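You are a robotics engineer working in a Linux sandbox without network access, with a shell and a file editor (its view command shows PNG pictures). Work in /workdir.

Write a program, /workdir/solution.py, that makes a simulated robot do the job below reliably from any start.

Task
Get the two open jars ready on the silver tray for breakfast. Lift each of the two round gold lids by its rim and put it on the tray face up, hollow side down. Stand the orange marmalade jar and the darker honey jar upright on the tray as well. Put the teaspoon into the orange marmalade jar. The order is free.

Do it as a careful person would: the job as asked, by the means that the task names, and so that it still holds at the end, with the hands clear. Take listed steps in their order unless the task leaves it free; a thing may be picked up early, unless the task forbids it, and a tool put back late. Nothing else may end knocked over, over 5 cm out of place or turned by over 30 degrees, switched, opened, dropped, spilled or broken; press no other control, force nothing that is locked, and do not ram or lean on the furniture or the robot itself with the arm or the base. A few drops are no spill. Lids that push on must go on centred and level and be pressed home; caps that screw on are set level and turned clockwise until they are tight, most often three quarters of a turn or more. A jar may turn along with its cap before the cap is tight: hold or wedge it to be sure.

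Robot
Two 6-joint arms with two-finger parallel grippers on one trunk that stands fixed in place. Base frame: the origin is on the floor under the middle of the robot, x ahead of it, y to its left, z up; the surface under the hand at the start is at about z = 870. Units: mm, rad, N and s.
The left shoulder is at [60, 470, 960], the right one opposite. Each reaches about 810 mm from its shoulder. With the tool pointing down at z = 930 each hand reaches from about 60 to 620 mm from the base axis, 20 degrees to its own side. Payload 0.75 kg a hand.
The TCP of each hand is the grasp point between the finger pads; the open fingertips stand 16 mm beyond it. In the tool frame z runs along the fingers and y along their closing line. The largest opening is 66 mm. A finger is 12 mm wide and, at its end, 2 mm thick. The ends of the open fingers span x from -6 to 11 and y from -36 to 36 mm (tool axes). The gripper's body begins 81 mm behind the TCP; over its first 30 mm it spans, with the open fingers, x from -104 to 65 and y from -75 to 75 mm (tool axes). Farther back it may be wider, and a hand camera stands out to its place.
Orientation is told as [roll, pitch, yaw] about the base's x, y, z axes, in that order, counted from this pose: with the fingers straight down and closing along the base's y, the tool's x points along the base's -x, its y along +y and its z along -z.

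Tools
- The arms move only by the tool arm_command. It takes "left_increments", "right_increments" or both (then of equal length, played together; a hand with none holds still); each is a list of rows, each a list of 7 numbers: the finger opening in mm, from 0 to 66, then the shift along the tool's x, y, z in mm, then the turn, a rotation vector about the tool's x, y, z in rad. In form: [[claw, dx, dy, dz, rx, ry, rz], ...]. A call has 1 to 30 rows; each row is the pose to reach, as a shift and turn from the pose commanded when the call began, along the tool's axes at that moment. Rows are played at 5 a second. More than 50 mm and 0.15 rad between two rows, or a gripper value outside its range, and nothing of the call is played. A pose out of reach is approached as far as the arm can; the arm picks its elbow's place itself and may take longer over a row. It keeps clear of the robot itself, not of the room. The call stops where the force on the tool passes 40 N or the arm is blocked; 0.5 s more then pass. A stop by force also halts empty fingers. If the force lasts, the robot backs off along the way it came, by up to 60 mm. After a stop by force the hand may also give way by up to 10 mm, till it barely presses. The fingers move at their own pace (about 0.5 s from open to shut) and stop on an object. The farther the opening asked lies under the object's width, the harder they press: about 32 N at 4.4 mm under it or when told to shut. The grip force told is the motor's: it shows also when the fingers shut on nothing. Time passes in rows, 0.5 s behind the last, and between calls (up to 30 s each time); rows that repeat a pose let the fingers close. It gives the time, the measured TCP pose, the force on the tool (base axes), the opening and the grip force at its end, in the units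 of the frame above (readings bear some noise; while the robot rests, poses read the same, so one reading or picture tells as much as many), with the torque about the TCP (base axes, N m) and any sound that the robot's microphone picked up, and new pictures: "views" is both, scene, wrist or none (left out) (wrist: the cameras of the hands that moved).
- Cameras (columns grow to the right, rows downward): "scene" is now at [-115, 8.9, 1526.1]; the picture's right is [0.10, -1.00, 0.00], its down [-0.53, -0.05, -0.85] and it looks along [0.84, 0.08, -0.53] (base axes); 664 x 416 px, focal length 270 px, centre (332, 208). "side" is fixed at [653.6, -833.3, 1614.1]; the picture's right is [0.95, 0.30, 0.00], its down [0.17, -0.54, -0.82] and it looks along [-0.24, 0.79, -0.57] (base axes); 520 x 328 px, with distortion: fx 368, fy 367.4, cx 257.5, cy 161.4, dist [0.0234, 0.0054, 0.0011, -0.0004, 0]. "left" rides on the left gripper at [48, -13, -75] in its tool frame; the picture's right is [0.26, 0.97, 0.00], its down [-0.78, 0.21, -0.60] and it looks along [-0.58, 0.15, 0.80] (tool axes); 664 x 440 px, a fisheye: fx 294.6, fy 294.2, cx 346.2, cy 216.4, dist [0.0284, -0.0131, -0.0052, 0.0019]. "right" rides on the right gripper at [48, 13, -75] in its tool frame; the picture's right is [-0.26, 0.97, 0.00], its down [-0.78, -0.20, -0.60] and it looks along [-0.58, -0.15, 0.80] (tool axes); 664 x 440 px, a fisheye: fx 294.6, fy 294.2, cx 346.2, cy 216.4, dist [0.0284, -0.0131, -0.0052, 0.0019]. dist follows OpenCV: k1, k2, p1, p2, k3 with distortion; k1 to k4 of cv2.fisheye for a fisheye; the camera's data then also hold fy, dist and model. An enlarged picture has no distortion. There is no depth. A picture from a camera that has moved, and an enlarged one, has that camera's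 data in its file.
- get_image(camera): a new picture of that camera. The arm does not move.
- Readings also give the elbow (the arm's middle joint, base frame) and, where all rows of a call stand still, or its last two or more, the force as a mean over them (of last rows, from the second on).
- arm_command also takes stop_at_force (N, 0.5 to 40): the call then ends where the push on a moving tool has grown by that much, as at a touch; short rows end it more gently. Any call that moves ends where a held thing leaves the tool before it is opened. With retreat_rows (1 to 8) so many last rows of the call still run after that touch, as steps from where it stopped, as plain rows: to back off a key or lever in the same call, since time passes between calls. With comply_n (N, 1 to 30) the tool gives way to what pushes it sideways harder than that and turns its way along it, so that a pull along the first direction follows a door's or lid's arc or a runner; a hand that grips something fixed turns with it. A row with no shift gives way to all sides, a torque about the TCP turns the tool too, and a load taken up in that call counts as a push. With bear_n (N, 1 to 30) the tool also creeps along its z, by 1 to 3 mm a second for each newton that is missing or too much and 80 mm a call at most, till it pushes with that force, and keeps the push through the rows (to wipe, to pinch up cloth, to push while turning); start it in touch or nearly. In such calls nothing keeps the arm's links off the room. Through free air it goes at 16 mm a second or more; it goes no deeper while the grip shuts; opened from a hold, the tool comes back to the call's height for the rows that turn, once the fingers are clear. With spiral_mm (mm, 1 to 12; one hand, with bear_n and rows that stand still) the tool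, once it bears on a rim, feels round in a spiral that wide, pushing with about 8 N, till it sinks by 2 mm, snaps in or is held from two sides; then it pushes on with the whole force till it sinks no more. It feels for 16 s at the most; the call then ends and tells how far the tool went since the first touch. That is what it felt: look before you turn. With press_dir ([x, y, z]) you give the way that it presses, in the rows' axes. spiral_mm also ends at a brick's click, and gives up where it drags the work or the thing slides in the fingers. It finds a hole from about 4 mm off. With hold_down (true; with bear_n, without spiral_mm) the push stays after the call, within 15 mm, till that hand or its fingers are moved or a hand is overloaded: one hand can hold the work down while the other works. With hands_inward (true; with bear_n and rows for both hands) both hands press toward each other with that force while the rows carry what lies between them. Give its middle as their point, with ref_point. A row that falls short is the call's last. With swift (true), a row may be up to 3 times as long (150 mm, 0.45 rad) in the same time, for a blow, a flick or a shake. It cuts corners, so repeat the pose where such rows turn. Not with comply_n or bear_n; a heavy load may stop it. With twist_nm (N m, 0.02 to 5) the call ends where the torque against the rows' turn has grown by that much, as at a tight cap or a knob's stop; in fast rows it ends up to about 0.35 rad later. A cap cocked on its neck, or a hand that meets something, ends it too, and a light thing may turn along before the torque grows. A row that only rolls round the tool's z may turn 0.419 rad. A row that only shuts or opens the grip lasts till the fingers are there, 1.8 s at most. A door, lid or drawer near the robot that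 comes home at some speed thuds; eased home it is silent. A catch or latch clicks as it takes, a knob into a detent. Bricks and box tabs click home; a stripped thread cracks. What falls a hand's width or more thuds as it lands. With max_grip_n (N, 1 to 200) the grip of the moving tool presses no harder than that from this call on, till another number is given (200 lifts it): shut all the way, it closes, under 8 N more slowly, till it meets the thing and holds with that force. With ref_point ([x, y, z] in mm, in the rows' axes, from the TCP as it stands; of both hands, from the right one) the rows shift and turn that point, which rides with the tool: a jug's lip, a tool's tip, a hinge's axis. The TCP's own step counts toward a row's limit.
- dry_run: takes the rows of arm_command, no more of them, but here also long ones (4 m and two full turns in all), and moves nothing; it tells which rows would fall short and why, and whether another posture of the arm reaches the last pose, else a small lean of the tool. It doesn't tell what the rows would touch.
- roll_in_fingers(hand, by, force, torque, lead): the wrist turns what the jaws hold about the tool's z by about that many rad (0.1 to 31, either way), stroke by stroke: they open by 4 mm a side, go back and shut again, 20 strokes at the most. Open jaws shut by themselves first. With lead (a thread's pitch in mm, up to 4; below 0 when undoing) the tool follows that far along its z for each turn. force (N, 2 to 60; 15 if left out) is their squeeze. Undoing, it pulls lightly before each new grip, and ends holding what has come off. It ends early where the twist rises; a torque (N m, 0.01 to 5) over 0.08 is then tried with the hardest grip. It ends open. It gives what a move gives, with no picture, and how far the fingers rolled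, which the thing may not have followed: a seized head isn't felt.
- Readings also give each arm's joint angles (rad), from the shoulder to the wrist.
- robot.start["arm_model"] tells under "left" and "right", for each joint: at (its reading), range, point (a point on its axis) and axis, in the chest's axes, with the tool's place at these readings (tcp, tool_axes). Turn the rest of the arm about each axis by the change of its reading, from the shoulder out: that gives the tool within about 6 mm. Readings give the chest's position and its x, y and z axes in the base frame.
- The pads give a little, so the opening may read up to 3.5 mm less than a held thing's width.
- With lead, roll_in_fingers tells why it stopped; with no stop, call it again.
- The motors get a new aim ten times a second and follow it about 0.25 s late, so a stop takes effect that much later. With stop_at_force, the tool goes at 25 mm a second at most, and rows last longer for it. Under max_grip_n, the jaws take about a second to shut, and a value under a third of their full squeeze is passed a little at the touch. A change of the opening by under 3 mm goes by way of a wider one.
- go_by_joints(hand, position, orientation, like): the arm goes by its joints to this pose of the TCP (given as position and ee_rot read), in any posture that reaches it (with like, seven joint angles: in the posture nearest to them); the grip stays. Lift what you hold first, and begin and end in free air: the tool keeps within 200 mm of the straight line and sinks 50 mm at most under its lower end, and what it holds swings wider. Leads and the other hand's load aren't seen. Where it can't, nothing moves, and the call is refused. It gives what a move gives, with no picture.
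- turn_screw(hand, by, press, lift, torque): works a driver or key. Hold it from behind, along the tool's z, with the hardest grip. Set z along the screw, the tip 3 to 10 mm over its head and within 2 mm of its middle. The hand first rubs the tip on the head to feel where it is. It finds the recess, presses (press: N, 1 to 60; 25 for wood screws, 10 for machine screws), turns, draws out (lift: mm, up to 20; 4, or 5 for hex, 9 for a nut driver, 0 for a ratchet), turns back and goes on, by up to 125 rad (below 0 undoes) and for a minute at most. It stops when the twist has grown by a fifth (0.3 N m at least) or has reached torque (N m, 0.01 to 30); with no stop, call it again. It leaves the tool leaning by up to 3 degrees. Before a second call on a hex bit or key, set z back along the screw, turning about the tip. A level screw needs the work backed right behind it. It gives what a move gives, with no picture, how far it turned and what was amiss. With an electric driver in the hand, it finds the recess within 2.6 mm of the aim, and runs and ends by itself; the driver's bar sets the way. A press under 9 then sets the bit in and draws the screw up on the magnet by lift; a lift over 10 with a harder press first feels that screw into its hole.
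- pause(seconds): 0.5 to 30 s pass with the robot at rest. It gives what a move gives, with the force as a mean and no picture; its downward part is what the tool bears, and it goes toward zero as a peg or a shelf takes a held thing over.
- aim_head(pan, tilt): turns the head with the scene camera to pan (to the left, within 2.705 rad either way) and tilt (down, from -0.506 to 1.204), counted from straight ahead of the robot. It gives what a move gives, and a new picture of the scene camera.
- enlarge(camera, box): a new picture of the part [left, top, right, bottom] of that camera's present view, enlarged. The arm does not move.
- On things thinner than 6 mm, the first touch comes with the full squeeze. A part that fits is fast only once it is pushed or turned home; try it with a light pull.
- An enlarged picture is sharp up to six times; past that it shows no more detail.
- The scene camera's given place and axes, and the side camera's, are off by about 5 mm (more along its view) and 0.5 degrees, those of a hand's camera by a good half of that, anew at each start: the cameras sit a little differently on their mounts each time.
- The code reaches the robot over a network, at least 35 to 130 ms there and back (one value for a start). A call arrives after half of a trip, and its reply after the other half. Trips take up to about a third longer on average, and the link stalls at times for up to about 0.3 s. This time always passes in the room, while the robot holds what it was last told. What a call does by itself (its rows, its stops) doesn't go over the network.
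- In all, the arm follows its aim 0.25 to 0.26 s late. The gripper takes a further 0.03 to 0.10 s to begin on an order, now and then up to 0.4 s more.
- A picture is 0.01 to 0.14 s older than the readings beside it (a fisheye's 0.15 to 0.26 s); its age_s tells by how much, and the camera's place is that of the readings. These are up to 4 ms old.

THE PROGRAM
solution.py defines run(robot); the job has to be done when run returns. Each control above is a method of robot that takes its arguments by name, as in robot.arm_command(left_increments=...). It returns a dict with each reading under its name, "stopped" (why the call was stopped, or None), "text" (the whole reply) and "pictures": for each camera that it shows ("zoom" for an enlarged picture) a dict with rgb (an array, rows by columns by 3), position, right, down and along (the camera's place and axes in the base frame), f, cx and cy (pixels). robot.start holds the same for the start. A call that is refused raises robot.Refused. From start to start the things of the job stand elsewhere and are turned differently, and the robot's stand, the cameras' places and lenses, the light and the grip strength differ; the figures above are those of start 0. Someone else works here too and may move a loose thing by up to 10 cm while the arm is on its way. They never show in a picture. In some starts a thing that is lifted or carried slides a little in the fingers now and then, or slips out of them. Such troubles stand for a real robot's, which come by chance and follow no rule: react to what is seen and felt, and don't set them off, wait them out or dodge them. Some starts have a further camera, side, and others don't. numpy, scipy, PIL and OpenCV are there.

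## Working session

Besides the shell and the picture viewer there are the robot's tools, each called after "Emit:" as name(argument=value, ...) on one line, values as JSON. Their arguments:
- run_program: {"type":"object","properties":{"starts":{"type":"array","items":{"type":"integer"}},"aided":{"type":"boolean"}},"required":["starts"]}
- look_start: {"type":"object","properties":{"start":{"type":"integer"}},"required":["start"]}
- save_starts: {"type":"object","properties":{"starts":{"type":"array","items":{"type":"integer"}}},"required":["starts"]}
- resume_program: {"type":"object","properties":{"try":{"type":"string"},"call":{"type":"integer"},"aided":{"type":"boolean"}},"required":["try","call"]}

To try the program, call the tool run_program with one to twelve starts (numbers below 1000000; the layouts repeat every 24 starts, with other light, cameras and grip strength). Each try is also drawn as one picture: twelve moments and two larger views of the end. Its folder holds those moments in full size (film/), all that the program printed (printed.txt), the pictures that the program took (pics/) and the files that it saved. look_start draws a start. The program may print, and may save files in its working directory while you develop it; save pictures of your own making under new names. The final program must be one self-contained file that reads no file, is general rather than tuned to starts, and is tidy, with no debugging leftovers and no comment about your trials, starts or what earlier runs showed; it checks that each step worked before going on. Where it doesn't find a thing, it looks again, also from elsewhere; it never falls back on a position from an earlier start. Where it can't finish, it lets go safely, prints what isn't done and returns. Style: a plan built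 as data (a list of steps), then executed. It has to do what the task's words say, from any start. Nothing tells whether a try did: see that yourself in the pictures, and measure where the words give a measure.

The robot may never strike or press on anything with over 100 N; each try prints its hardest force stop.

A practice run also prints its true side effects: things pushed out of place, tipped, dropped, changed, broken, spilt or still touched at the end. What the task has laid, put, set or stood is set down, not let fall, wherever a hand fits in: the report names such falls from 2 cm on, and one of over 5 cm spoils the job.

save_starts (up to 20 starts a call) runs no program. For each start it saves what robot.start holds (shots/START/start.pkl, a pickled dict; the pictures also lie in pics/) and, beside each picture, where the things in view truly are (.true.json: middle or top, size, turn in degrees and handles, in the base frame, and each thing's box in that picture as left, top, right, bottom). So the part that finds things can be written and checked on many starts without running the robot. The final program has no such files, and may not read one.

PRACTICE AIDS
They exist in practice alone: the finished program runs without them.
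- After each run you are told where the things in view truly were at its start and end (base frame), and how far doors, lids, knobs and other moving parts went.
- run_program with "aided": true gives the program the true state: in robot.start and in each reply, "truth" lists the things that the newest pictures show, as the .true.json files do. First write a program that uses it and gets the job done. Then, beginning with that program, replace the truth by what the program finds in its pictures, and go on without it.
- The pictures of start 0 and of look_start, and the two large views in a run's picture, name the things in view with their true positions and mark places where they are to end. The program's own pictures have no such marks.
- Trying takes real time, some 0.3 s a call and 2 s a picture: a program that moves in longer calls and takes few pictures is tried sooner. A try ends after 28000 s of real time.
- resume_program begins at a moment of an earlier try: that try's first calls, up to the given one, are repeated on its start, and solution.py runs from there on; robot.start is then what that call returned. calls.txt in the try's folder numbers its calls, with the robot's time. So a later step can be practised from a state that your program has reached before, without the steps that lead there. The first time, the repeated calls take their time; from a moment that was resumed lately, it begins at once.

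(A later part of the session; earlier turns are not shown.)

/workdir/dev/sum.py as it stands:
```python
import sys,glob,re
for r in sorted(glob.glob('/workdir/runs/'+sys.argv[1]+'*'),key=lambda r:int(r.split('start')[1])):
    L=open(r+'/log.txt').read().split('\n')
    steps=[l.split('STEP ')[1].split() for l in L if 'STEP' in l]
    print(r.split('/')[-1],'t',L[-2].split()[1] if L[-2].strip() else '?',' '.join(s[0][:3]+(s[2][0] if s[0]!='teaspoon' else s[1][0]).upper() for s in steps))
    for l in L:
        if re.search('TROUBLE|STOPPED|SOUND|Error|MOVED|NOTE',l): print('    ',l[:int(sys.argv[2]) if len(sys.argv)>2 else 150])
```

Emit:
run_program(starts=[123,133,134,135,136,137,138,139,140,141,142,143], aided=true)

```text
start 123: the program ran to its end; ended at 547 s after 291 calls; force stops 0; side effects: none; picture: runs/054_start123/film.png
truly, at the start (base frame, mm): lid middle [470.0, -39.0, 877.0], turned -180.0 degrees; baking tray middle [560.0, -299.0, 879.0], turned -90.0 degrees; lid middle [470.0, -559.0, 877.0], turned -180.0 degrees; honey jar middle [740.0, -561.0, 918.0], turned -34.0 degrees; orange marmalade jar middle [627.0, 76.0, 921.0], turned 118.0 degrees; teaspoon middle [310.0, -279.0, 877.0], turned 61.0 degrees
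truly, at the end (base frame, mm): lid middle [530.0, -185.0, 881.0], turned 164.0 degrees; baking tray middle [560.0, -299.0, 879.0], turned -90.0 degrees; lid middle [517.0, -385.0, 881.0], turned -158.0 degrees; honey jar middle [614.0, -425.0, 922.0], turned -23.0 degrees; orange marmalade jar middle [598.0, -267.0, 925.0], turned 89.0 degrees; teaspoon middle [608.0, -271.0, 945.0], turned 144.0 degrees
truly, parts that move: island upper wide drawer slides from 0 (shut) to 430 (open) mm: 0 at the start, 0 to 0 on the way, 0 at the end
Lids and jars are on the tray, the teaspoon is in the marmalade.

start 133: the program ran to its end; ended at 372 s after 200 calls; force stops 0; side effects: none; picture: runs/054_start133/film.png
truly, at the start (base frame, mm): lid middle [520.0, 392.0, 877.0], turned -180.0 degrees; baking tray middle [610.0, 132.0, 879.0], turned -90.0 degrees; lid middle [520.0, -128.0, 877.0], turned -180.0 degrees; honey jar middle [630.0, -176.0, 918.0], turned -96.0 degrees; orange marmalade jar middle [631.0, 509.0, 921.0], turned 145.0 degrees; teaspoon middle [389.0, 226.0, 877.0], turned -112.0 degrees
truly, at the end (base frame, mm): lid middle [578.0, 150.0, 881.0], turned 158.0 degrees; baking tray middle [610.0, 132.0, 879.0], turned -90.0 degrees; lid middle [557.0, 246.0, 881.0], turned -132.0 degrees; honey jar middle [548.0, 25.0, 922.0], turned -78.0 degrees; orange marmalade jar middle [662.0, 205.0, 925.0], turned 117.0 degrees; teaspoon middle [670.0, 203.0, 944.0], turned 177.0 degrees
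truly, parts that move: island upper wide drawer slides from 0 (shut) to 430 (open) mm: 0 at the start, 0 to 0 on the way, 0 at the end
Lids and jars are on the tray, the teaspoon is in the marmalade.

start 134: the program ran to its end; ended at 389 s after 204 calls; force stops 0; side effects: none; picture: runs/054_start134/film.png
truly, at the start (base frame, mm): lid middle [470.0, 342.0, 877.0], turned -180.0 degrees; baking tray middle [560.0, 82.0, 879.0], turned -90.0 degrees; lid middle [470.0, -178.0, 877.0], turned -180.0 degrees; honey jar middle [656.0, -287.0, 918.0], turned 75.0 degrees; orange marmalade jar middle [688.0, 419.0, 921.0], turned -5.0 degrees; teaspoon middle [324.0, 110.0, 877.0], turned -96.0 degrees
truly, at the end (base frame, mm): lid middle [529.0, 113.0, 881.0], turned 160.0 degrees; baking tray middle [560.0, 82.0, 879.0], turned -90.0 degrees; lid middle [528.0, 0.0, 881.0], turned -171.0 degrees; honey jar middle [608.0, -37.0, 922.0], turned 97.0 degrees; orange marmalade jar middle [621.0, 165.0, 925.0], turned -29.0 degrees; teaspoon middle [629.0, 163.0, 944.0], turned -175.0 degrees; hob power key middle [399.0, -875.0, 874.0], slid to -0.0 (shut 0.0, open 2.0); hob minus key middle [399.0, -915.0, 874.0], slid to -0.0 (shut 0.0, open 2.0)
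truly, parts that move: hob power key slides from 0 (shut) to 2 (open) mm: -0 at the start, -0 to -0 on the way, -0 at the end; hob minus key slides from 0 (shut) to 2 (open) mm: -0 at the start, -0 to -0 on the way, -0 at the end; island upper wide drawer slides from 0 (shut) to 430 (open) mm: 0 at the start, 0 to 0 on the way, 0 at the end
Lids and jars are on the tray, the teaspoon is in the marmalade.

start 135: the program ran to its end; ended at 396 s after 216 calls; force stops 0; side effects: none; picture: runs/054_start135/film.png
truly, at the start (base frame, mm): lid middle [470.0, 477.0, 877.0], turned -180.0 degrees; baking tray middle [560.0, 217.0, 879.0], turned -90.0 degrees; lid middle [470.0, -43.0, 877.0], turned -180.0 degrees; honey jar middle [601.0, -125.0, 918.0], turned -55.0 degrees; orange marmalade jar middle [689.0, 482.0, 921.0], turned -39.0 degrees; teaspoon middle [339.0, 337.0, 877.0], turned 58.0 degrees
truly, at the end (base frame, mm): lid middle [519.0, 298.0, 881.0], turned 159.0 degrees; baking tray middle [560.0, 217.0, 879.0], turned -90.0 degrees; lid middle [535.0, 108.0, 881.0], turned -166.0 degrees; honey jar middle [609.0, 175.0, 922.0], turned 5.0 degrees; orange marmalade jar middle [614.0, 314.0, 925.0], turned -57.0 degrees; teaspoon middle [621.0, 310.0, 944.0], turned 143.0 degrees; hob power key middle [399.0, -875.0, 874.0], slid to -0.0 (shut 0.0, open 2.0); hob minus key middle [399.0, -915.0, 874.0], slid to -0.0 (shut 0.0, open 2.0)
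truly, parts that move: hob minus key slides from 0 (shut) to 2 (open) mm: -0 at the start, -0 to -0 on the way, -0 at the end; island upper wide drawer slides from 0 (shut) to 430 (open) mm: 0 at the start, 0 to 0 on the way, 0 at the end; hob power key slides from 0 (shut) to 2 (open) mm: -0 at the start, -0 to -0 on the way, -0 at the end
Lids and jars are on the tray, the teaspoon is in the marmalade.

start 136: the program ran to its end; ended at 790 s after 388 calls; force stops 0; side effects: none; picture: runs/054_start136/film.png
truly, at the start (base frame, mm): lid middle [520.0, 405.0, 877.0], turned -180.0 degrees; baking tray middle [610.0, 145.0, 879.0], turned -90.0 degrees; lid middle [520.0, -115.0, 877.0], turned -180.0 degrees; honey jar middle [719.0, -130.0, 918.0], turned -118.0 degrees; orange marmalade jar middle [727.0, 416.0, 921.0], turned 5.0 degrees; teaspoon middle [397.0, 328.0, 877.0], turned -106.0 degrees
truly, at the end (base frame, mm): lid middle [583.0, 226.0, 881.0], turned 162.0 degrees; baking tray middle [610.0, 145.0, 879.0], turned -90.0 degrees; lid middle [551.0, 22.0, 881.0], turned -173.0 degrees; honey jar middle [701.0, -135.0, 918.0], turned -116.0 degrees; orange marmalade jar middle [648.0, 148.0, 925.0], turned -18.0 degrees; teaspoon middle [658.0, 147.0, 945.0], turned -155.0 degrees; hob power key middle [449.0, -825.0, 874.0], slid to -0.0 (shut 0.0, open 2.0); hob minus key middle [449.0, -865.0, 874.0], slid to -0.0 (shut 0.0, open 2.0)
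truly, parts that move: hob power key slides from 0 (shut) to 2 (open) mm: -0 at the start, -0 to -0 on the way, -0 at the end; hob minus key slides from 0 (shut) to 2 (open) mm: -0 at the start, -0 to -0 on the way, -0 at the end; hob plus key slides from 0 (shut) to 2 (open) mm: -0 at the start, -0 to -0 on the way, -0 at the end; island upper wide drawer slides from 0 (shut) to 430 (open) mm: 0 at the start, 0 to 0 on the way, 0 at the end
Not done: honey jar (not found)

start 137: the program ran to its end; ended at 308 s after 168 calls; force stops 0; side effects: none; picture: runs/054_start137/film.png
truly, at the start (base frame, mm): lid middle [470.0, 158.0, 877.0], turned -180.0 degrees; baking tray middle [569.0, -108.0, 879.0], turned 88.0 degrees; lid middle [470.0, -362.0, 877.0], turned -180.0 degrees; honey jar middle [650.0, -368.0, 918.0], turned 165.0 degrees; orange marmalade jar middle [645.0, 266.0, 921.0], turned 33.0 degrees; teaspoon middle [332.0, -14.0, 877.0], turned 24.0 degrees
truly, at the end (base frame, mm): lid middle [513.0, 0.0, 881.0], turned 170.0 degrees; baking tray middle [569.0, -108.0, 879.0], turned 88.0 degrees; lid middle [511.0, -218.0, 881.0], turned -166.0 degrees; honey jar middle [608.0, -222.0, 922.0], turned 179.0 degrees; orange marmalade jar middle [510.0, -95.0, 925.0], turned 1.0 degrees; teaspoon middle [515.0, -89.0, 944.0], turned -119.0 degrees
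truly, parts that move: island upper wide drawer slides from 0 (shut) to 430 (open) mm: 0 at the start, 0 to 0 on the way, 0 at the end
Lids and jars are on the tray, the teaspoon is in the marmalade.

start 138: the program ran to its end; ended at 488 s after 274 calls; force stops 0; side effects: none; picture: runs/054_start138/film.png
truly, at the start (base frame, mm): lid middle [470.0, 405.0, 877.0], turned -180.0 degrees; baking tray middle [560.0, 145.0, 879.0], turned -90.0 degrees; lid middle [470.0, -115.0, 877.0], turned -180.0 degrees; honey jar middle [585.0, -166.0, 918.0], turned 41.0 degrees; orange marmalade jar middle [568.0, 417.0, 921.0], turned 58.0 degrees; teaspoon middle [328.0, 232.0, 877.0], turned 17.0 degrees
truly, at the end (base frame, mm): lid middle [510.0, 128.0, 881.0], turned 152.0 degrees; baking tray middle [560.0, 145.0, 879.0], turned -90.0 degrees; lid middle [512.0, 261.0, 881.0], turned -130.0 degrees; honey jar middle [508.0, 28.0, 922.0], turned 62.0 degrees; orange marmalade jar middle [608.0, 228.0, 925.0], turned 46.0 degrees; teaspoon middle [612.0, 225.0, 944.0], turned 163.0 degrees; hob power key middle [399.0, -875.0, 874.0], slid to -0.0 (shut 0.0, open 2.0); hob minus key middle [399.0, -915.0, 874.0], slid to -0.0 (shut 0.0, open 2.0)
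truly, parts that move: hob power key slides from 0 (shut) to 2 (open) mm: -0 at the start, -0 to -0 on the way, -0 at the end; hob minus key slides from 0 (shut) to 2 (open) mm: -0 at the start, -0 to -0 on the way, -0 at the end; island upper wide drawer slides from 0 (shut) to 430 (open) mm: 0 at the start, 0 to 0 on the way, 0 at the end
Lids and jars are on the tray, the teaspoon is in the marmalade.

start 139: the program ran to its end; ended at 321 s after 172 calls; force stops 0; side effects: none; picture: runs/054_start139/film.png
truly, at the start (base frame, mm): lid middle [470.0, 390.0, 877.0], turned -180.0 degrees; baking tray middle [591.0, 104.0, 879.0], turned 0.0 degrees; lid middle [470.0, -130.0, 877.0], turned -180.0 degrees; honey jar middle [547.0, -251.0, 918.0], turned 58.0 degrees; orange marmalade jar middle [572.0, 347.0, 921.0], turned -107.0 degrees; teaspoon middle [344.0, 84.0, 877.0], turned -86.0 degrees
truly, at the end (base frame, mm): lid middle [479.0, 160.0, 881.0], turned 155.0 degrees; baking tray middle [591.0, 104.0, 879.0], turned 0.0 degrees; lid middle [478.0, 45.0, 881.0], turned -168.0 degrees; honey jar middle [576.0, 42.0, 922.0], turned 78.0 degrees; orange marmalade jar middle [627.0, 159.0, 925.0], turned -124.0 degrees; teaspoon middle [634.0, 156.0, 944.0], turned 175.0 degrees; hob power key middle [399.0, -825.0, 874.0], slid to -0.0 (shut 0.0, open 2.0); hob minus key middle [399.0, -865.0, 874.0], slid to -0.0 (shut 0.0, open 2.0); hob plus key middle [399.0, -905.0, 874.0], slid to -0.0 (shut 0.0, open 2.0)
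truly, parts that move: hob power key slides from 0 (shut) to 2 (open) mm: -0 at the start, -0 to -0 on the way, -0 at the end; hob minus key slides from 0 (shut) to 2 (open) mm: -0 at the start, -0 to -0 on the way, -0 at the end; hob plus key slides from 0 (shut) to 2 (open) mm: -0 at the start, -0 to -0 on the way, -0 at the end; island upper wide drawer slides from 0 (shut) to 430 (open) mm: 0 at the start, 0 to 0 on the way, 0 at the end
Lids and jars are on the tray, the teaspoon is in the marmalade.

start 140: the program ran to its end; ended at 349 s after 186 calls; force stops 0; side effects: none; picture: runs/054_start140/film.png
truly, at the start (base frame, mm): lid middle [470.0, 402.0, 877.0], turned -180.0 degrees; baking tray middle [543.0, 131.0, 879.0], turned 3.0 degrees; lid middle [470.0, -118.0, 877.0], turned -180.0 degrees; honey jar middle [555.0, -164.0, 918.0], turned -79.0 degrees; orange marmalade jar middle [661.0, 397.0, 921.0], turned 60.0 degrees; teaspoon middle [345.0, 365.0, 877.0], turned 63.0 degrees
truly, at the end (base frame, mm): lid middle [457.0, 153.0, 881.0], turned 150.0 degrees; baking tray middle [543.0, 131.0, 879.0], turned 3.0 degrees; lid middle [439.0, 71.0, 881.0], turned -165.0 degrees; honey jar middle [533.0, 75.0, 922.0], turned -61.0 degrees; orange marmalade jar middle [599.0, 172.0, 925.0], turned 39.0 degrees; teaspoon middle [605.0, 169.0, 943.0], turned 121.0 degrees; hob power key middle [399.0, -875.0, 874.0], slid to -0.0 (shut 0.0, open 2.0); hob minus key middle [399.0, -915.0, 874.0], slid to -0.0 (shut 0.0, open 2.0)
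truly, parts that move: hob power key slides from 0 (shut) to 2 (open) mm: -0 at the start, -0 to -0 on the way, -0 at the end; hob minus key slides from 0 (shut) to 2 (open) mm: -0 at the start, -0 to -0 on the way, -0 at the end; island upper wide drawer slides from 0 (shut) to 430 (open) mm: 0 at the start, 0 to 0 on the way, 0 at the end
Lids and jars are on the tray, the teaspoon is in the marmalade.

start 141: the program ran to its end; ended at 305 s after 165 calls; force stops 0; side effects: none; picture: runs/054_start141/film.png
truly, at the start (base frame, mm): lid middle [505.0, 310.0, 877.0], turned -180.0 degrees; baking tray middle [595.0, 50.0, 879.0], turned -90.0 degrees; lid middle [505.0, -210.0, 877.0], turned -180.0 degrees; honey jar middle [746.0, -308.0, 918.0], turned -29.0 degrees; orange marmalade jar middle [596.0, 424.0, 921.0], turned -50.0 degrees; teaspoon middle [405.0, 68.0, 877.0], turned 115.0 degrees
truly, at the end (base frame, mm): lid middle [542.0, 161.0, 881.0], turned 167.0 degrees; baking tray middle [595.0, 50.0, 879.0], turned -90.0 degrees; lid middle [539.0, -62.0, 881.0], turned -170.0 degrees; honey jar middle [638.0, -68.0, 922.0], turned -8.0 degrees; orange marmalade jar middle [601.0, 78.0, 925.0], turned -80.0 degrees; teaspoon middle [606.0, 76.0, 943.0], turned 130.0 degrees; hob power key middle [399.0, -875.0, 874.0], slid to -0.0 (shut 0.0, open 2.0)
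truly, parts that move: hob power key slides from 0 (shut) to 2 (open) mm: -0 at the start, -0 to -0 on the way, -0 at the end; hob minus key slides from 0 (shut) to 2 (open) mm: -0 at the start, -0 to -0 on the way, -0 at the end; island upper wide drawer slides from 0 (shut) to 430 (open) mm: 0 at the start, 0 to 0 on the way, 0 at the end
Lids and jars are on the tray, the teaspoon is in the marmalade.

start 142: the program ran to its end; ended at 325 s after 182 calls; force stops 0; side effects: none; picture: runs/054_start142/film.png
truly, at the start (base frame, mm): lid middle [470.0, 361.0, 877.0], turned -180.0 degrees; baking tray middle [560.0, 101.0, 879.0], turned -90.0 degrees; lid middle [470.0, -159.0, 877.0], turned -180.0 degrees; honey jar middle [695.0, -215.0, 918.0], turned -108.0 degrees; orange marmalade jar middle [714.0, 420.0, 921.0], turned -158.0 degrees; teaspoon middle [357.0, 38.0, 877.0], turned -55.0 degrees; hob power key middle [399.0, -675.0, 874.0], slid to -0.0 (shut 0.0, open 2.0); hob minus key middle [399.0, -715.0, 874.0], slid to -0.0 (shut 0.0, open 2.0); hob plus key middle [399.0, -755.0, 874.0], slid to -0.0 (shut 0.0, open 2.0)
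truly, at the end (base frame, mm): lid middle [533.0, 133.0, 881.0], turned 159.0 degrees; baking tray middle [560.0, 101.0, 879.0], turned -90.0 degrees; lid middle [531.0, 15.0, 881.0], turned -171.0 degrees; honey jar middle [620.0, -20.0, 922.0], turned -91.0 degrees; orange marmalade jar middle [623.0, 190.0, 925.0], turned -179.0 degrees; teaspoon middle [630.0, 188.0, 944.0], turned 132.0 degrees; hob power key middle [399.0, -675.0, 874.0], slid to -0.0 (shut 0.0, open 2.0); hob minus key middle [399.0, -715.0, 874.0], slid to -0.0 (shut 0.0, open 2.0); hob plus key middle [399.0, -755.0, 874.0], slid to -0.0 (shut 0.0, open 2.0); hob one zone key middle [399.0, -815.0, 874.0], slid to -0.0 (shut 0.0, open 2.0); hob two zone key middle [399.0, -855.0, 874.0], slid to -0.0 (shut 0.0, open 2.0); hob three zone key middle [399.0, -895.0, 874.0], slid to -0.0 (shut 0.0, open 2.0)
truly, parts that move: hob power key slides from 0 (shut) to 2 (open) mm: -0 at the start, -0 to -0 on the way, -0 at the end; hob minus key slides from 0 (shut) to 2 (open) mm: -0 at the start, -0 to -0 on the way, -0 at the end; hob plus key slides from 0 (shut) to 2 (open) mm: -0 at the start, -0 to -0 on the way, -0 at the end; hob one zone key slides from 0 (shut) to 2 (open) mm: -0 at the start, -0 to -0 on the way, -0 at the end; hob two zone key slides from 0 (shut) to 2 (open) mm: -0 at the start, -0 to -0 on the way, -0 at the end; hob three zone key slides from 0 (shut) to 2 (open) mm: -0 at the start, -0 to -0 on the way, -0 at the end; island upper wide drawer slides from 0 (shut) to 430 (open) mm: 0 at the start, 0 to 0 on the way, 0 at the end
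Lids and jars are on the tray, the teaspoon is in the marmalade.

start 143: the program ran to its end; ended at 296 s after 148 calls; force stops 0; side effects: none; picture: runs/054_start143/film.png
truly, at the start (base frame, mm): lid middle [470.0, 149.0, 877.0], turned -180.0 degrees; baking tray middle [586.0, -125.0, 879.0], turned 3.0 degrees; lid middle [470.0, -371.0, 877.0], turned -180.0 degrees; honey jar middle [667.0, -487.0, 918.0], turned -66.0 degrees; orange marmalade jar middle [706.0, 170.0, 921.0], turned 79.0 degrees; teaspoon middle [338.0, 113.0, 877.0], turned -152.0 degrees
truly, at the end (base frame, mm): lid middle [470.0, 149.0, 877.0], turned -180.0 degrees; baking tray middle [586.0, -125.0, 879.0], turned 3.0 degrees; lid middle [475.0, -186.0, 881.0], turned -159.0 degrees; honey jar middle [651.0, -173.0, 922.0], turned -41.0 degrees; orange marmalade jar middle [490.0, -89.0, 925.0], turned 51.0 degrees; teaspoon middle [497.0, -91.0, 944.0], turned 169.0 degrees; hob power key middle [399.0, -875.0, 874.0], slid to -0.0 (shut 0.0, open 2.0); hob minus key middle [399.0, -915.0, 874.0], slid to -0.0 (shut 0.0, open 2.0)
truly, parts that move: hob power key slides from 0 (shut) to 2 (open) mm: -0 at the start, -0 to -0 on the way, -0 at the end; hob minus key slides from 0 (shut) to 2 (open) mm: -0 at the start, -0 to -0 on the way, -0 at the end; island upper wide drawer slides from 0 (shut) to 430 (open) mm: 0 at the start, 0 to 0 on the way, 0 at the end
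Not done: second lid
```

```bash
cd /workdir && python dev/sum.py 054 140; grep -E 'scene|STEP|NOTE' runs/054_start143/log.txt | cut -c1-330
```

```text
054_start123 t 546 secR firR honR firR honR secR marL marR teaR
      82   157 TROUBLE the right hand does not see the honey jar where it was
054_start133 t 372 honR firL marL secR secL teaL
054_start134 t 389 secR firL marL honR teaL teaL
     156   292 STOPPED stopped in row 8 (left hand): the held thing left the tool; the commanded pose is now the measured one
     160   299 TROUBLE the left arm was stopped: stopped in row 8 (left hand): the held thing left the tool; the commanded pose is now the measur
054_start135 t 396 firL secL honR honL marL teaL teaL
     168   308 MOVED teaspoon [339.0, 337.0, 877.0] -> [352.0, 280.0, 877.0] yaw 58.0 -> 48.0 tilt 18
     172   314 TROUBLE the left hand does not see the teaspoon where it was
054_start136 t 790 honR firL marL secR teaL teaL teaL
      30    66 STOPPED stopped in row 7 (right hand): the held thing left the tool; the commanded pose is now the measured one
      34    75 TROUBLE the right arm was stopped: stopped in row 7 (right hand): the held thing left the tool; the commanded pose is now the meas
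      39    83 NOTE missing ['honey jar']
      42    88 NOTE missing ['honey jar']
      45    93 NOTE missing ['honey jar']
      53   108 NOTE missing ['honey jar']
      53   108 NOTE missing ['honey jar']
      53   108 NOTE missing ['honey jar']
      61   126 NOTE missing ['honey jar']
      61   126 NOTE missing ['honey jar']
      61   126 NOTE missing ['honey jar']
      91   186 NOTE missing ['honey jar']
      94   191 NOTE missing ['honey jar']
      97   197 NOTE missing ['honey jar']
     105   212 NOTE missing ['honey jar']
     105   212 NOTE missing ['honey jar']
     105   212 NOTE missing ['honey jar']
     113   232 NOTE missing ['honey jar']
     113   232 NOTE missing ['honey jar']
     113   232 NOTE missing ['honey jar']
     148   297 NOTE missing ['honey jar']
     151   302 NOTE missing ['honey jar']
     154   306 NOTE missing ['honey jar']
     162   320 NOTE missing ['honey jar']
     162   320 NOTE missing ['honey jar']
     162   320 NOTE missing ['honey jar']
     170   339 NOTE missing ['honey jar']
     170   339 NOTE missing ['honey jar']
     170   339 NOTE missing ['honey jar']
     199   394 NOTE missing ['honey jar']
     202   399 NOTE missing ['honey jar']
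     205   403 NOTE missing ['honey jar']
     213   418 NOTE missing ['honey jar']
     213   418 NOTE missing ['honey jar']
     213   418 NOTE missing ['honey jar']
     221   439 NOTE missing ['honey jar']
     221   439 NOTE missing ['honey jar']
     221   439 NOTE missing ['honey jar']
     233   475 MOVED teaspoon [397.0, 328.0, 877.0] -> [416.0, 235.0, 877.0] yaw -106.0 -> -105.0 tilt 18
     237   480 TROUBLE the left hand does not see the teaspoon where it was
     243   490 NOTE missing ['honey jar']
     246   494 NOTE missing ['honey jar']
     249   498 NOTE missing ['honey jar']
     257   512 NOTE missing ['honey jar']
     257   512 NOTE missing ['honey jar']
     257   512 NOTE missing ['honey jar']
     265   530 NOTE missing ['honey jar']
     302   613 TROUBLE the teaspoon does not go into the jar
     308   623 NOTE missing ['honey jar']
     311   628 NOTE missing ['honey jar']
     314   632 NOTE missing ['honey jar']
     322   647 NOTE missing ['honey jar']
     322   647 NOTE missing ['honey jar']
     322   647 NOTE missing ['honey jar']
     330   665 NOTE missing ['honey jar']
     366   746 NOTE missing ['honey jar', 'teaspoon']
     369   751 NOTE missing ['honey jar', 'teaspoon']
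     372   756 NOTE missing ['honey jar', 'teaspoon']
     380   771 NOTE missing ['honey jar', 'teaspoon']
     380   771 NOTE missing ['honey jar', 'teaspoon']
     380   771 NOTE missing ['honey jar', 'teaspoon']
     388   790 NOTE missing ['honey jar', 'teaspoon']
     388   790 NOTE missing ['honey jar', 'teaspoon']
     388   790 NOTE missing ['honey jar', 'teaspoon']
054_start137 t 308 honR secL firR marL teaR
054_start138 t 488 honR marL secR secL firL teaL teaL teaL
     191   337 STOPPED stopped in row 12 (left hand): the held thing left the tool; the commanded pose is now the measured one
     195   343 TROUBLE the left arm was stopped: stopped in row 12 (left hand): the held thing left the tool; the commanded pose is now the measu
     228   401 TROUBLE the left hand felt nothing under it
     256   451 MOVED teaspoon [304.0, 229.0, 876.0] -> [303.0, 233.0, 880.0] yaw 1.0 -> 11.0 tilt 88
054_start139 t 321 firL secR honR marL teaL
054_start140 t 349 firL secR honR marL teaL teaL
     138   261 MOVED teaspoon [345.0, 365.0, 877.0] -> [422.0, 341.0, 877.0] yaw 63.0 -> 65.0 tilt 13
     139   261 MOVED teaspoon [422.0, 341.0, 877.0] -> [433.0, 338.0, 877.0] yaw 65.0 -> 64.0 tilt 13
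     142   267 TROUBLE the left hand does not see the teaspoon where it was
054_start141 t 305 firR honR marL secL teaL
054_start142 t 324 firR secL marL honR teaL
054_start143 t 296 marL firR honR teaL
      54   124 MOVED lid0 [470.0, -371.0, 877.0] -> [471.0, -375.0, 878.0] yaw -180.0 -> 180.0 tilt 0
  7    12 scene tea [352. 110.][14. -4.] tra [ 598. -132.][12. -7.] sec [482. 145.][12. -4.] hon [ 684. -496.][17. -9.] mar [718. 166.][12. -4.] fir [ 483. -378.][13. -7.] cup [869. -69.] 0.95 /0.63/1.0 0.93 /0.83/1.0 0.47 /0.73/1.0 0.96 /1.00/1.0 0.89 /1.00/1.0 0.55 0.96/0.10/0.94
  7    12 STEP marmalade jar left 65 0.0 30 [483.6 -81.  870. ]
 42    97 scene tea [352. 110.][14. -4.] tra [ 592. -132.][ 6. -7.] sec [482. 145.][12. -4.] hon [ 684. -496.][17. -9.] mar [505. -94.][16. -5.] fir [ 483. -378.][13. -7.] cup [869. -68.] 0.96 /0.64/1.0 0.89 /0.82/1.0 0.54 /0.73/1.0 0.97 /1.00/1.0 0.9 /1.00/1.0 0.55 0.96/0.10/0.94
 42    97 STEP first lid right 25 0.0 0 [ 482.6 -192.9  870. ]
 74   157 scene tea [352. 110.][14. -4.] tra [ 590. -132.][ 4. -7.] sec [482. 145.][12. -4.] hon [ 684. -496.][17. -9.] mar [504. -94.][15. -5.] fir [ 492. -192.][17. -6.] cup [869. -68.] 0.96 /0.64/1.0 0.9 /0.84/1.0 0.53 /0.72/1.0 0.95 /1.00/1.0 0.9 /1.00/1.0 0.54 0.96/0.11/0.94
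 74   157 STEP honey jar right 55 0.0 0 [ 664.4 -184.8  870. ]
109   217 scene tea [352. 110.][14. -4.] tra [ 590. -132.][ 4. -7.] sec [482. 145.][12. -4.] hon [ 672. -179.][21. -6.] mar [505. -94.][16. -5.] fir [ 492. -192.][17. -6.] cup [869. -68.] 0.96 /0.64/1.0 0.89 /0.84/1.0 0.62 /0.65/1.0 0.95 /1.00/1.0 0.89 /1.00/1.0 0.52 0.96/0.12/0.94
109   217 STEP teaspoon left 0 0.0 0.0 -51
148   296 scene tea [506. -95.] tra [ 592. -132.][ 6. -7.] sec [482. 145.][12. -4.] hon [ 672. -179.][21. -6.] mar [506. -95.][16. -6.] fir [ 492. -192.][17. -6.] cup [869. -68.] 0.96 /0.64/1.0 0.91 /0.84/1.0 0.63 /0.64/1.0 0.95 /1.00/1.0 0.89 /1.00/1.0 0.52 0.50/0.00/0.55 0.49/0.96/0.00 H1.00
```

```bash
cd /workdir && grep -v 'look ' runs/054_start136/log.txt | awk '$1>60' | cut -c1-300 | head -90
```

```text
 61   126 NOTE missing ['honey jar']
 61   126 NOTE missing ['honey jar']
 61   126 NOTE missing ['honey jar']
 61   126 scene mar [734. 422.][7. 6.] cup [917. 200.] tra [614. 148.][4. 3.] fir [527. 411.][7. 6.] tea [402. 332.][6. 4.] sec [ 528. -115.][ 8. -0.] 0.98 /0.81/1.0 0.62 /0.92/1.0 0.18 0.97 /1.00/1.0 0.97 /1.00/1.0 0.51 0.43/0.00/0.51 0.97/0.00/0.90 0.97 /0.81/1.0 0.61 /0.90/1.0 0.18 0.97 /1.00/1.0
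 61   126 STEP first lid left 25 0.0 0 [586. 232. 870.]
 64   144  sight first lid sup 1.00 vis 1.00 cov 0.93 at [516.8 406.8 869.1] moved [-9.7 -4.7 -0.9] tilt [ 0.4 -3.2] mount 1.00 true [520.0, 405.0] foot [870.0, 884.0] tilt 0 yaw -180.0
 66   146  sight first lid sup 0.94 vis 1.00 cov 0.97 at [517.5 402.4 868.9] moved [ 0.7 -4.3 -0.2] tilt [ 0.6 -4. ] mount 1.00 true [520.0, 405.0] foot [870.0, 884.0] tilt 0 yaw -180.0
 68   148  sight first lid sup 0.93 vis 1.00 cov 0.99 at [518.  401.4 869.2] moved [ 0.5 -1.   0.3] tilt [ 0.6 -4.1] mount 1.00 true [520.0, 405.0] foot [870.0, 884.0] tilt 0 yaw -180.0
 69   150   grasp err [-0.3  0.2 -0.7] deg [ 0.1  0.1 -0. ] w 65.9 F [-15.1  -1.1   1.4] q [-0.15, 0.23, 1.93, -0.0, 0.55, 0.17]
 71   152   gripped err [-0.1  0.9 -0.8] deg [ 0.2  0.1 -0.2] w 60.3 F [0.9 0.2 0.1] q [-0.15, 0.23, 1.93, -0.0, 0.55, 0.17]
 73   156   lifted err [-1.2 -0.2 -2.3] deg [ 0.1  0.7 -0.2] w 60.3 F [ -0.4  -0.6 -10.6] q [-0.15, 0.18, 1.88, 0.0, 0.67, 0.17]
 74   161   carried err [-0.9 -0.   0.4] deg [0.2 0.  0. ] w 60.3 F [-22.    1.1  -3.3] q [-0.45, 0.51, 1.35, -0.0, 0.85, 0.17]
 81   172   touch [  1.7  -1.8  -5.2  -9.5 -12.5 -13.  -13.2]
 82   173   down err [ 3.5  0.4 -1.2] deg [ 0.  -1.3  0. ] w 60.3 F [-4.   0.2 -2.3] q [-0.45, 0.55, 1.41, -0.0, 0.73, 0.17]
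 91   186 NOTE missing ['honey jar']
 94   191 NOTE missing ['honey jar']
 97   197 NOTE missing ['honey jar']
105   212 NOTE missing ['honey jar']
105   212 NOTE missing ['honey jar']
105   212 NOTE missing ['honey jar']
113   232 NOTE missing ['honey jar']
113   232 NOTE missing ['honey jar']
113   232 NOTE missing ['honey jar']
113   232 scene mar [734. 422.][7. 6.] cup [917. 200.] tra [614. 148.][4. 3.] sec [ 528. -115.][ 8. -0.] tea [402. 332.][6. 4.] fir [595. 231.][12.  5.] 0.97 /0.81/1.0 0.62 /0.92/1.0 0.18 0.97 /1.00/1.0 0.95 /1.00/1.0 0.53 0.48/0.00/0.51 0.38/0.96/0.00 0.96/0.00/0.89 0.97 /0.78/1.0 0.6 /0.90/1.0 0.1
113   232 STEP marmalade jar left 65 0.0 0 [656. 148. 870.]
116   245  sight marmalade jar sup 0.88 vis 0.89 cov 0.72 at [724.4 415.9 865.2] moved [-9.5 -5.7 -4.8] tilt [ 0.4 -4.7] mount 1.00 true [727.0, 416.0] foot [870.0, 973.0] tilt 0 yaw 5.0
118   247  sight marmalade jar sup 0.78 vis 1.00 cov 0.71 at [725.4 414.8 866.4] moved [ 1.  -1.1  1.2] tilt [-0.2 -4.9] mount 1.00 true [727.0, 416.0] foot [870.0, 973.0] tilt 0 yaw 5.0
120   250  sight marmalade jar sup 0.73 vis 0.74 cov 0.73 at [726.7 413.9 867.1] moved [ 1.3 -1.   0.7] tilt [-0.6 -5. ] mount 1.00 true [727.0, 416.0] foot [870.0, 973.0] tilt 0 yaw 5.0
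122   252  sight marmalade jar sup 0.82 vis 0.23 cov 0.80 at [727.4 401.6 866.2] moved [  0.6 -12.3  -0.9] tilt [-0.7 -3.9] mount 1.00 true [727.0, 416.0] foot [870.0, 973.0] tilt 0 yaw 5.0
124   253  sight marmalade jar sup 0.80 vis 0.25 cov 0.70 at [727.8 404.1 867. ] moved [0.5 2.5 0.8] tilt [-0.7 -4.5] mount 1.00 true [727.0, 416.0] foot [870.0, 973.0] tilt 0 yaw 5.0
126   255  sight marmalade jar sup 0.85 vis 0.24 cov 0.69 at [728.1 405.1 867. ] moved [0.3 1.1 0. ] tilt [-0.7 -4.7] mount 1.00 true [727.0, 416.0] foot [870.0, 973.0] tilt 0 yaw 5.0
127   258   grasp err [-0.6  1.7  0.6] deg [-0.1  0.   0.2] w 66.2 F [-21.5  -1.2   0.1] q [-0.11, 0.57, 1.45, -0.0, -0.02, 0.09]
129   260   gripped err [-0.6  1.8  0.6] deg [-0.   0.1  0.2] w 55.3 F [ 2.3  0.3 -0.4] q [-0.11, 0.57, 1.45, 0.0, -0.02, 0.09]
131   265   lifted err [ 0.1  2.  -1. ] deg [0.2 0.1 0.1] w 54.2 F [-13.8   0.7 -12.1] q [-0.1, 0.57, 1.31, 0.0, 0.12, 0.1]
132   271   carried err [ 1.3 -0.6  0.5] deg [ 0.  -0.2  0.2] w 54.2 F [ 3.  1. -8.] q [-0.53, 0.57, 1.3, -0.0, 0.12, 0.09]
138   280   touch [  1.3  -3.7  -5.9 -10.8 -11.5 -11.7]
139   281   down err [-15.1   0.5   0.4] deg [-0.4 -1.4  0.1] w 54.2 F [ 0.2 -1.5 -3.2] q [-0.53, 0.57, 1.45, 0.0, -0.05, 0.09]
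148   297 NOTE missing ['honey jar']
151   302 NOTE missing ['honey jar']
154   306 NOTE missing ['honey jar']
162   320 NOTE missing ['honey jar']
162   320 NOTE missing ['honey jar']
162   320 NOTE missing ['honey jar']
170   339 NOTE missing ['honey jar']
170   339 NOTE missing ['honey jar']
170   339 NOTE missing ['honey jar']
170   339 scene mar [661. 152.][13.  4.] cup [917. 200.] tra [612. 148.][2. 3.] sec [ 528. -115.][ 8. -0.] tea [402. 334.][6. 6.] fir [595. 231.][12.  5.] 0.97 /0.81/1.0 0.65 /0.83/1.0 0.18 0.97 /1.00/1.0 0.94 /1.00/1.0 0.48 0.45/0.00/0.51 0.95/0.00/0.94 0.97 /0.76/1.0 0.65 /0.86/1.0 0.18 0.98 /1.00
170   339 STEP second lid right 45 0.0 0 [558.  22. 870.]
173   353  sight second lid sup 1.00 vis 1.00 cov 0.99 at [ 523.2 -117.9  869.7] moved [-4.5 -2.7 -0.3] tilt [-0.4 -0.7] mount 1.00 true [520.0, -115.0] foot [870.0, 884.0] tilt 0 yaw -180.0
175   355  sight second lid sup 1.00 vis 1.00 cov 1.00 at [ 524.2 -119.4  870.3] moved [ 1.  -1.5  0.7] tilt [-0.2 -0.9] mount 1.00 true [520.0, -115.0] foot [870.0, 884.0] tilt 0 yaw -180.0
177   356  sight second lid sup 0.99 vis 1.00 cov 0.98 at [ 524.8 -120.1  870.5] moved [ 0.5 -0.7  0.1] tilt [-0.2 -0.9] mount 1.00 true [520.0, -115.0] foot [870.0, 884.0] tilt 0 yaw -180.0
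178   358   grasp err [-0.9  0.3  1.4] deg [-0.   0.1 -0. ] w 65.8 F [-14.6  -1.3   3.7] q [0.65, 0.46, 1.73, 0.0, 0.17, 0.02]
180   361   gripped err [-0.8 -0.3  1.8] deg [-0.  -0.1 -0.1] w 58.6 F [ 8.  -0.5  0.4] q [0.65, 0.46, 1.73, 0.0, 0.17, 0.02]
182   365   lifted err [-0.7 -1.5 -2.4] deg [ 0.1  0.4 -0.1] w 58.6 F [-0.3  1.2 -9.3] q [0.64, 0.4, 1.69, -0.0, 0.27, 0.02]
183   369   carried err [-0.1  0.2  1.1] deg [-0.  -0.  -0.1] w 58.6 F [-27.    0.5  -0.9] q [0.78, 0.77, 1.03, 0.0, 0.56, 0.02]
189   377   touch [  2.7  -3.5  -7.3 -10.5 -11.4 -11.4]
190   378   down err [1.5 0.7 0.7] deg [ 0.2 -1.   0.1] w 58.6 F [ 1.7 -0.1 -0.7] q [0.78, 0.8, 1.08, -0.0, 0.45, 0.02]
199   394 NOTE missing ['honey jar']
202   399 NOTE missing ['honey jar']
205   403 NOTE missing ['honey jar']
213   418 NOTE missing ['honey jar']
213   418 NOTE missing ['honey jar']
213   418 NOTE missing ['honey jar']
221   439 NOTE missing ['honey jar']
221   439 NOTE missing ['honey jar']
221   439 NOTE missing ['honey jar']
221   439 scene mar [661. 152.][13.  4.] cup [917. 200.] tra [612. 148.][2. 3.] sec [563.  24.][12.  2.] tea [402. 334.][6. 6.] fir [595. 231.][12.  5.] 0.97 /0.80/1.0 0.64 /0.83/1.0 0.18 0.96 /1.00/1.0 0.94 /1.00/1.0 0.47 0.39/0.00/0.55 0.95/0.00/0.94 0.97 /0.80/1.0 0.65 /0.85/1.0 0.18 0.95 /1.00/1
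221   439 STEP teaspoon left 0 0.0 0.0 -51
224   457  sight marmalade jar sup 0.78 vis 1.00 cov 0.84 at [644.9 148.  872.4] moved [-16.   -4.2   2.4] tilt [1.1 2.5] mount 1.00 true [648.0, 148.0] foot [874.0, 977.0] tilt 0 yaw -18.0
226   460  sight marmalade jar sup 0.65 vis 1.00 cov 0.81 at [643.  134.7 870.6] moved [ -1.9 -13.3  -1.8] tilt [-2.1  4.7] mount 1.00 true [648.0, 148.0] foot [874.0, 977.0] tilt 0 yaw -18.0
232   472  spoon 0.79 [393.5 336.  858. ] moved [ -9.   2. -12.] yaw -110.3 true [397.0, 328.0] foot [870.0, 884.0] tilt 0 yaw -106.0
233   475 MOVED teaspoon [397.0, 328.0, 877.0] -> [416.0, 235.0, 877.0] yaw -106.0 -> -105.0 tilt 18
234   475  spoon 0.00 [380.5 323.  848. ] moved [-13. -13. -10.] yaw -119.8 true [416.0, 235.0] foot [866.0, 889.0] tilt 18 yaw -105.0
237   480 TROUBLE the left hand does not see the teaspoon where it was
243   490 NOTE missing ['honey jar']
246   494 NOTE missing ['honey jar']
249   498 NOTE missing ['honey jar']
257   512 NOTE missing ['honey jar']
257   512 NOTE missing ['honey jar']
257   512 NOTE missing ['honey jar']
265   530 NOTE missing ['honey jar']
265   530 scene mar [661. 152.][13.  4.] cup [917. 200.] tra [612. 148.][2. 3.] sec [563.  24.][12.  2.] tea [424. 242.][8. 6.] fir [595. 231.][12.  5.] hon [924. 204.][223. 339.] 0.97 /0.78/1.0 0.64 /0.83/1.0 0.18 0.96 /1.00/1.0 0.94 /1.00/1.0 0.47 0.40/0.00/0.55 0.36/0.96/0.02 0.29/0.00/0.55 0.97/
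265   530 STEP teaspoon left 0 0.0 0.0 -38
268   545  sight marmalade jar sup 0.77 vis 1.00 cov 0.83 at [645.2 144.4 872.6] moved [-15.5  -7.7   2.6] tilt [-0.3  3.3] mount 1.00 true [648.0, 148.0] foot [874.0, 977.0] tilt 0 yaw -18.0
270   547  sight marmalade jar sup 0.64 vis 1.00 cov 0.75 at [641.1 129.4 869.6] moved [ -4. -15.  -3.] tilt [-2.5  6.2] mount 1.00 true [648.0, 148.0] foot [874.0, 977.0] tilt 0 yaw -18.0
276   560  spoon 0.81 [416.5 245.5 860. ] moved [ -8.   4. -10.] yaw -110.3 true [416.0, 235.0] foot [866.0, 889.0] tilt 18 yaw -105.0
278   562  spoon 0.81 [413.5 236.5 856. ] moved [-3. -9. -4.] yaw -111.2 true [416.0, 235.0] foot [866.0, 889.0] tilt 18 yaw -105.0
282   569   touch [ 2.1 -0.4 -0.6 -0.7]
284   571   spoon gripped err [-0.4  0.4 13.5] deg [ 0.2 -0.4  0.1] w 7.2 F [ 1.6 -0.4  0.4] q [-0.5, 0.32, 1.74, -0.0, 1.08, 1.44]
288   584   dip err [-0.2 -0.6  3.2] deg [ 0.2 -0.1  0.1] w 1.8 F [4.4 0.1 8. ] q [-0.49, 0.53, 1.23, -0.0, 0.05, 2.97]
```

```bash
cd /workdir && cat dev/hv.py dev/common.py; head -40 runs/054_start136/log.txt | cut -c1-420 | grep -E 'scene|STEP|NOTE'; ls runs/054_start136 | grep -E '^h.*png' | head -5; python dev/hv.py 054:136:7 054:136:39
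```

```text
import sys; args=sys.argv[1:]
exec(open('/workdir/dev/common.py').read()); cv2.setNumThreads(1)
def head(f):
    P=pickle.load(open(f,'rb')); rgb=np.array(Image.open(f[:-3]+'png'))
    v=View(dict(rgb=rgb,f=P['f'][0],fy=P['f'][1],cx=P['c'][0],cy=P['c'][1],right=[1,0,0],down=[0,1,0],along=[0,0,1],position=[0,0,0]),Pose(P['at'],P['axes']))
    return v,P['truth']
def hfile(a):
    r,s,c=a.split(':'); return '/workdir/runs/%s_start%s/h%03d.pkl'%(r,s,int(c))
if __name__=='__main__':
    ims=[]
    for a in args:
        v,T=head(hfile(a)); col=balanced(v,WORK_MIDDLE); sc=search(v,[]); p=sc.get(MARMALADE_JAR) or upright(np.r_[T['orange marmalade jar']['centre'][:2],TABLE])
        u=v.pixels(p.place(50*UP)); box=(u[0]-55,u[1]-55,110,110); it=[(MARMALADE_SHAPE.outline(p,v.pose.at)[0][::2],(0,255,0))]
        ims+=[draw(v,[],box,3,1.5),draw(v,it,box,3,base=outline_mask(v,col,MARMALADE,p.at)),draw(v,it,box,3,base=orange(col))]
    sheet(ims,6 if len(args)>2 else 3)
import sys,pickle,glob,os,time
DEBUG=[]
for f in sorted(glob.glob('/workdir/src/[a-z]_*.py')): exec(compile(open(f).read(),f,'exec'))
from PIL import Image
np.set_printoptions(precision=1,suppress=True,linewidth=200)
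def draw(v,items,box=None,K=1,gain=1.2,base=None):
    im=np.clip(v.rgb*gain,0,255).astype(np.uint8) if base is None else np.repeat((base*200).astype(np.uint8)[...,None],3,2)
    im=cv2.resize(im,None,fx=K,fy=K,interpolation=cv2.INTER_CUBIC)
    for pts,col in items:
        for u in (v.pixels(pts)+.5)*K-.5:
            if np.all(np.abs(u)<5000): cv2.circle(im,(int(u[0]*16),int(u[1]*16)),12,col,-1,cv2.LINE_AA,4)
    if box is not None:
        im=np.pad(im,((600,600),(600,600),(0,0)))[600+int(box[1]*K):600+int(box[1]*K)+int(box[3]*K),600+int(box[0]*K):600+int(box[0]*K)+int(box[2]*K)]
    return im
def sheet(ims,cols,path='/workdir/dev/m.png'):
    h=max(i.shape[0] for i in ims);w=max(i.shape[1] for i in ims)
    W=np.zeros((h*((len(ims)+cols-1)//cols),w*cols,3),np.uint8)
    for k,i in enumerate(ims): W[h*(k//cols):h*(k//cols)+i.shape[0],w*(k%cols):w*(k%cols)+i.shape[1]]=i
    Image.fromarray(W).save(path)
def calib(pic,pose,width=66):
    v=View(pic); v.pose=pose.holding(v.pose); I=upright([0,0,0]); F=finger_mask(v); o=finger_outline(width)
    p,sc=seek(v,F,o,I,grid(([1,0,0],10,1),([0,1,0],10,1),([0,0,1],9,3)),2)
    f=fit(v,F,o,p,I,v.pose.at,[3,3,3,.005,.005,.005],5)
    return f.pose.holding(v.pose),f
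  7    10 scene tea [402. 334.][6. 6.] mar [735. 422.][8. 6.] cup [917. 200.] tra [614. 148.][4. 3.] fir [527. 411.][7. 6.] hon [ 728. -130.][ 9. -0.] sec [ 528. -115.][ 8. -0.] 0.97 /0.79/1.0 0.63 /0.81/1.0 0.44 /0.56/1.0 0.97 /1.00/1.0 0.97 /1.00/1.0 0.51 0.43/0.00/0.51 0.95/0.00/0.94
  7    10 STEP honey jar right 75 0.0 30 [572.  36. 870.]
 39    83 NOTE missing ['honey jar']
 42    88 NOTE missing ['honey jar']
 45    93 NOTE missing ['honey jar']
 53   108 NOTE missing ['honey jar']
 53   108 NOTE missing ['honey jar']
 53   108 NOTE missing ['honey jar']
 61   126 NOTE missing ['honey jar']
 61   126 NOTE missing ['honey jar']
 61   126 NOTE missing ['honey jar']
 61   126 scene mar [734. 422.][7. 6.] cup [917. 200.] tra [614. 148.][4. 3.] fir [527. 411.][7. 6.] tea [402. 332.][6. 4.] sec [ 528. -115.][ 8. -0.] 0.98 /0.81/1.0 0.62 /0.92/1.0 0.18 0.97 /1.00/1.0 0.97 /1.00/1.0 0.51 0.43/0.00/0.51 0.97/0.00/0.90 0.97 /0.81/1.0 0.61 /0.90/1.0 0.18 0.97 /1.00/1.0 0.95 /1.00/1.0 0.52 0.94/0.00/0.78 0.97 /0.74/1.0 0.62 /0.91/1.0 0.18 0.98 /1.00/1.0 0.97 /1.00/1.0 0.47 0.58/0.00/0.52
 61   126 STEP first lid left 25 0.0 0 [586. 232. 870.]
 91   186 NOTE missing ['honey jar']
 94   191 NOTE missing ['honey jar']
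 97   197 NOTE missing ['honey jar']
105   212 NOTE missing ['honey jar']
105   212 NOTE missing ['honey jar']
105   212 NOTE missing ['honey jar']
h007.png
h039.png
h042.png
h045.png
h091.png
```

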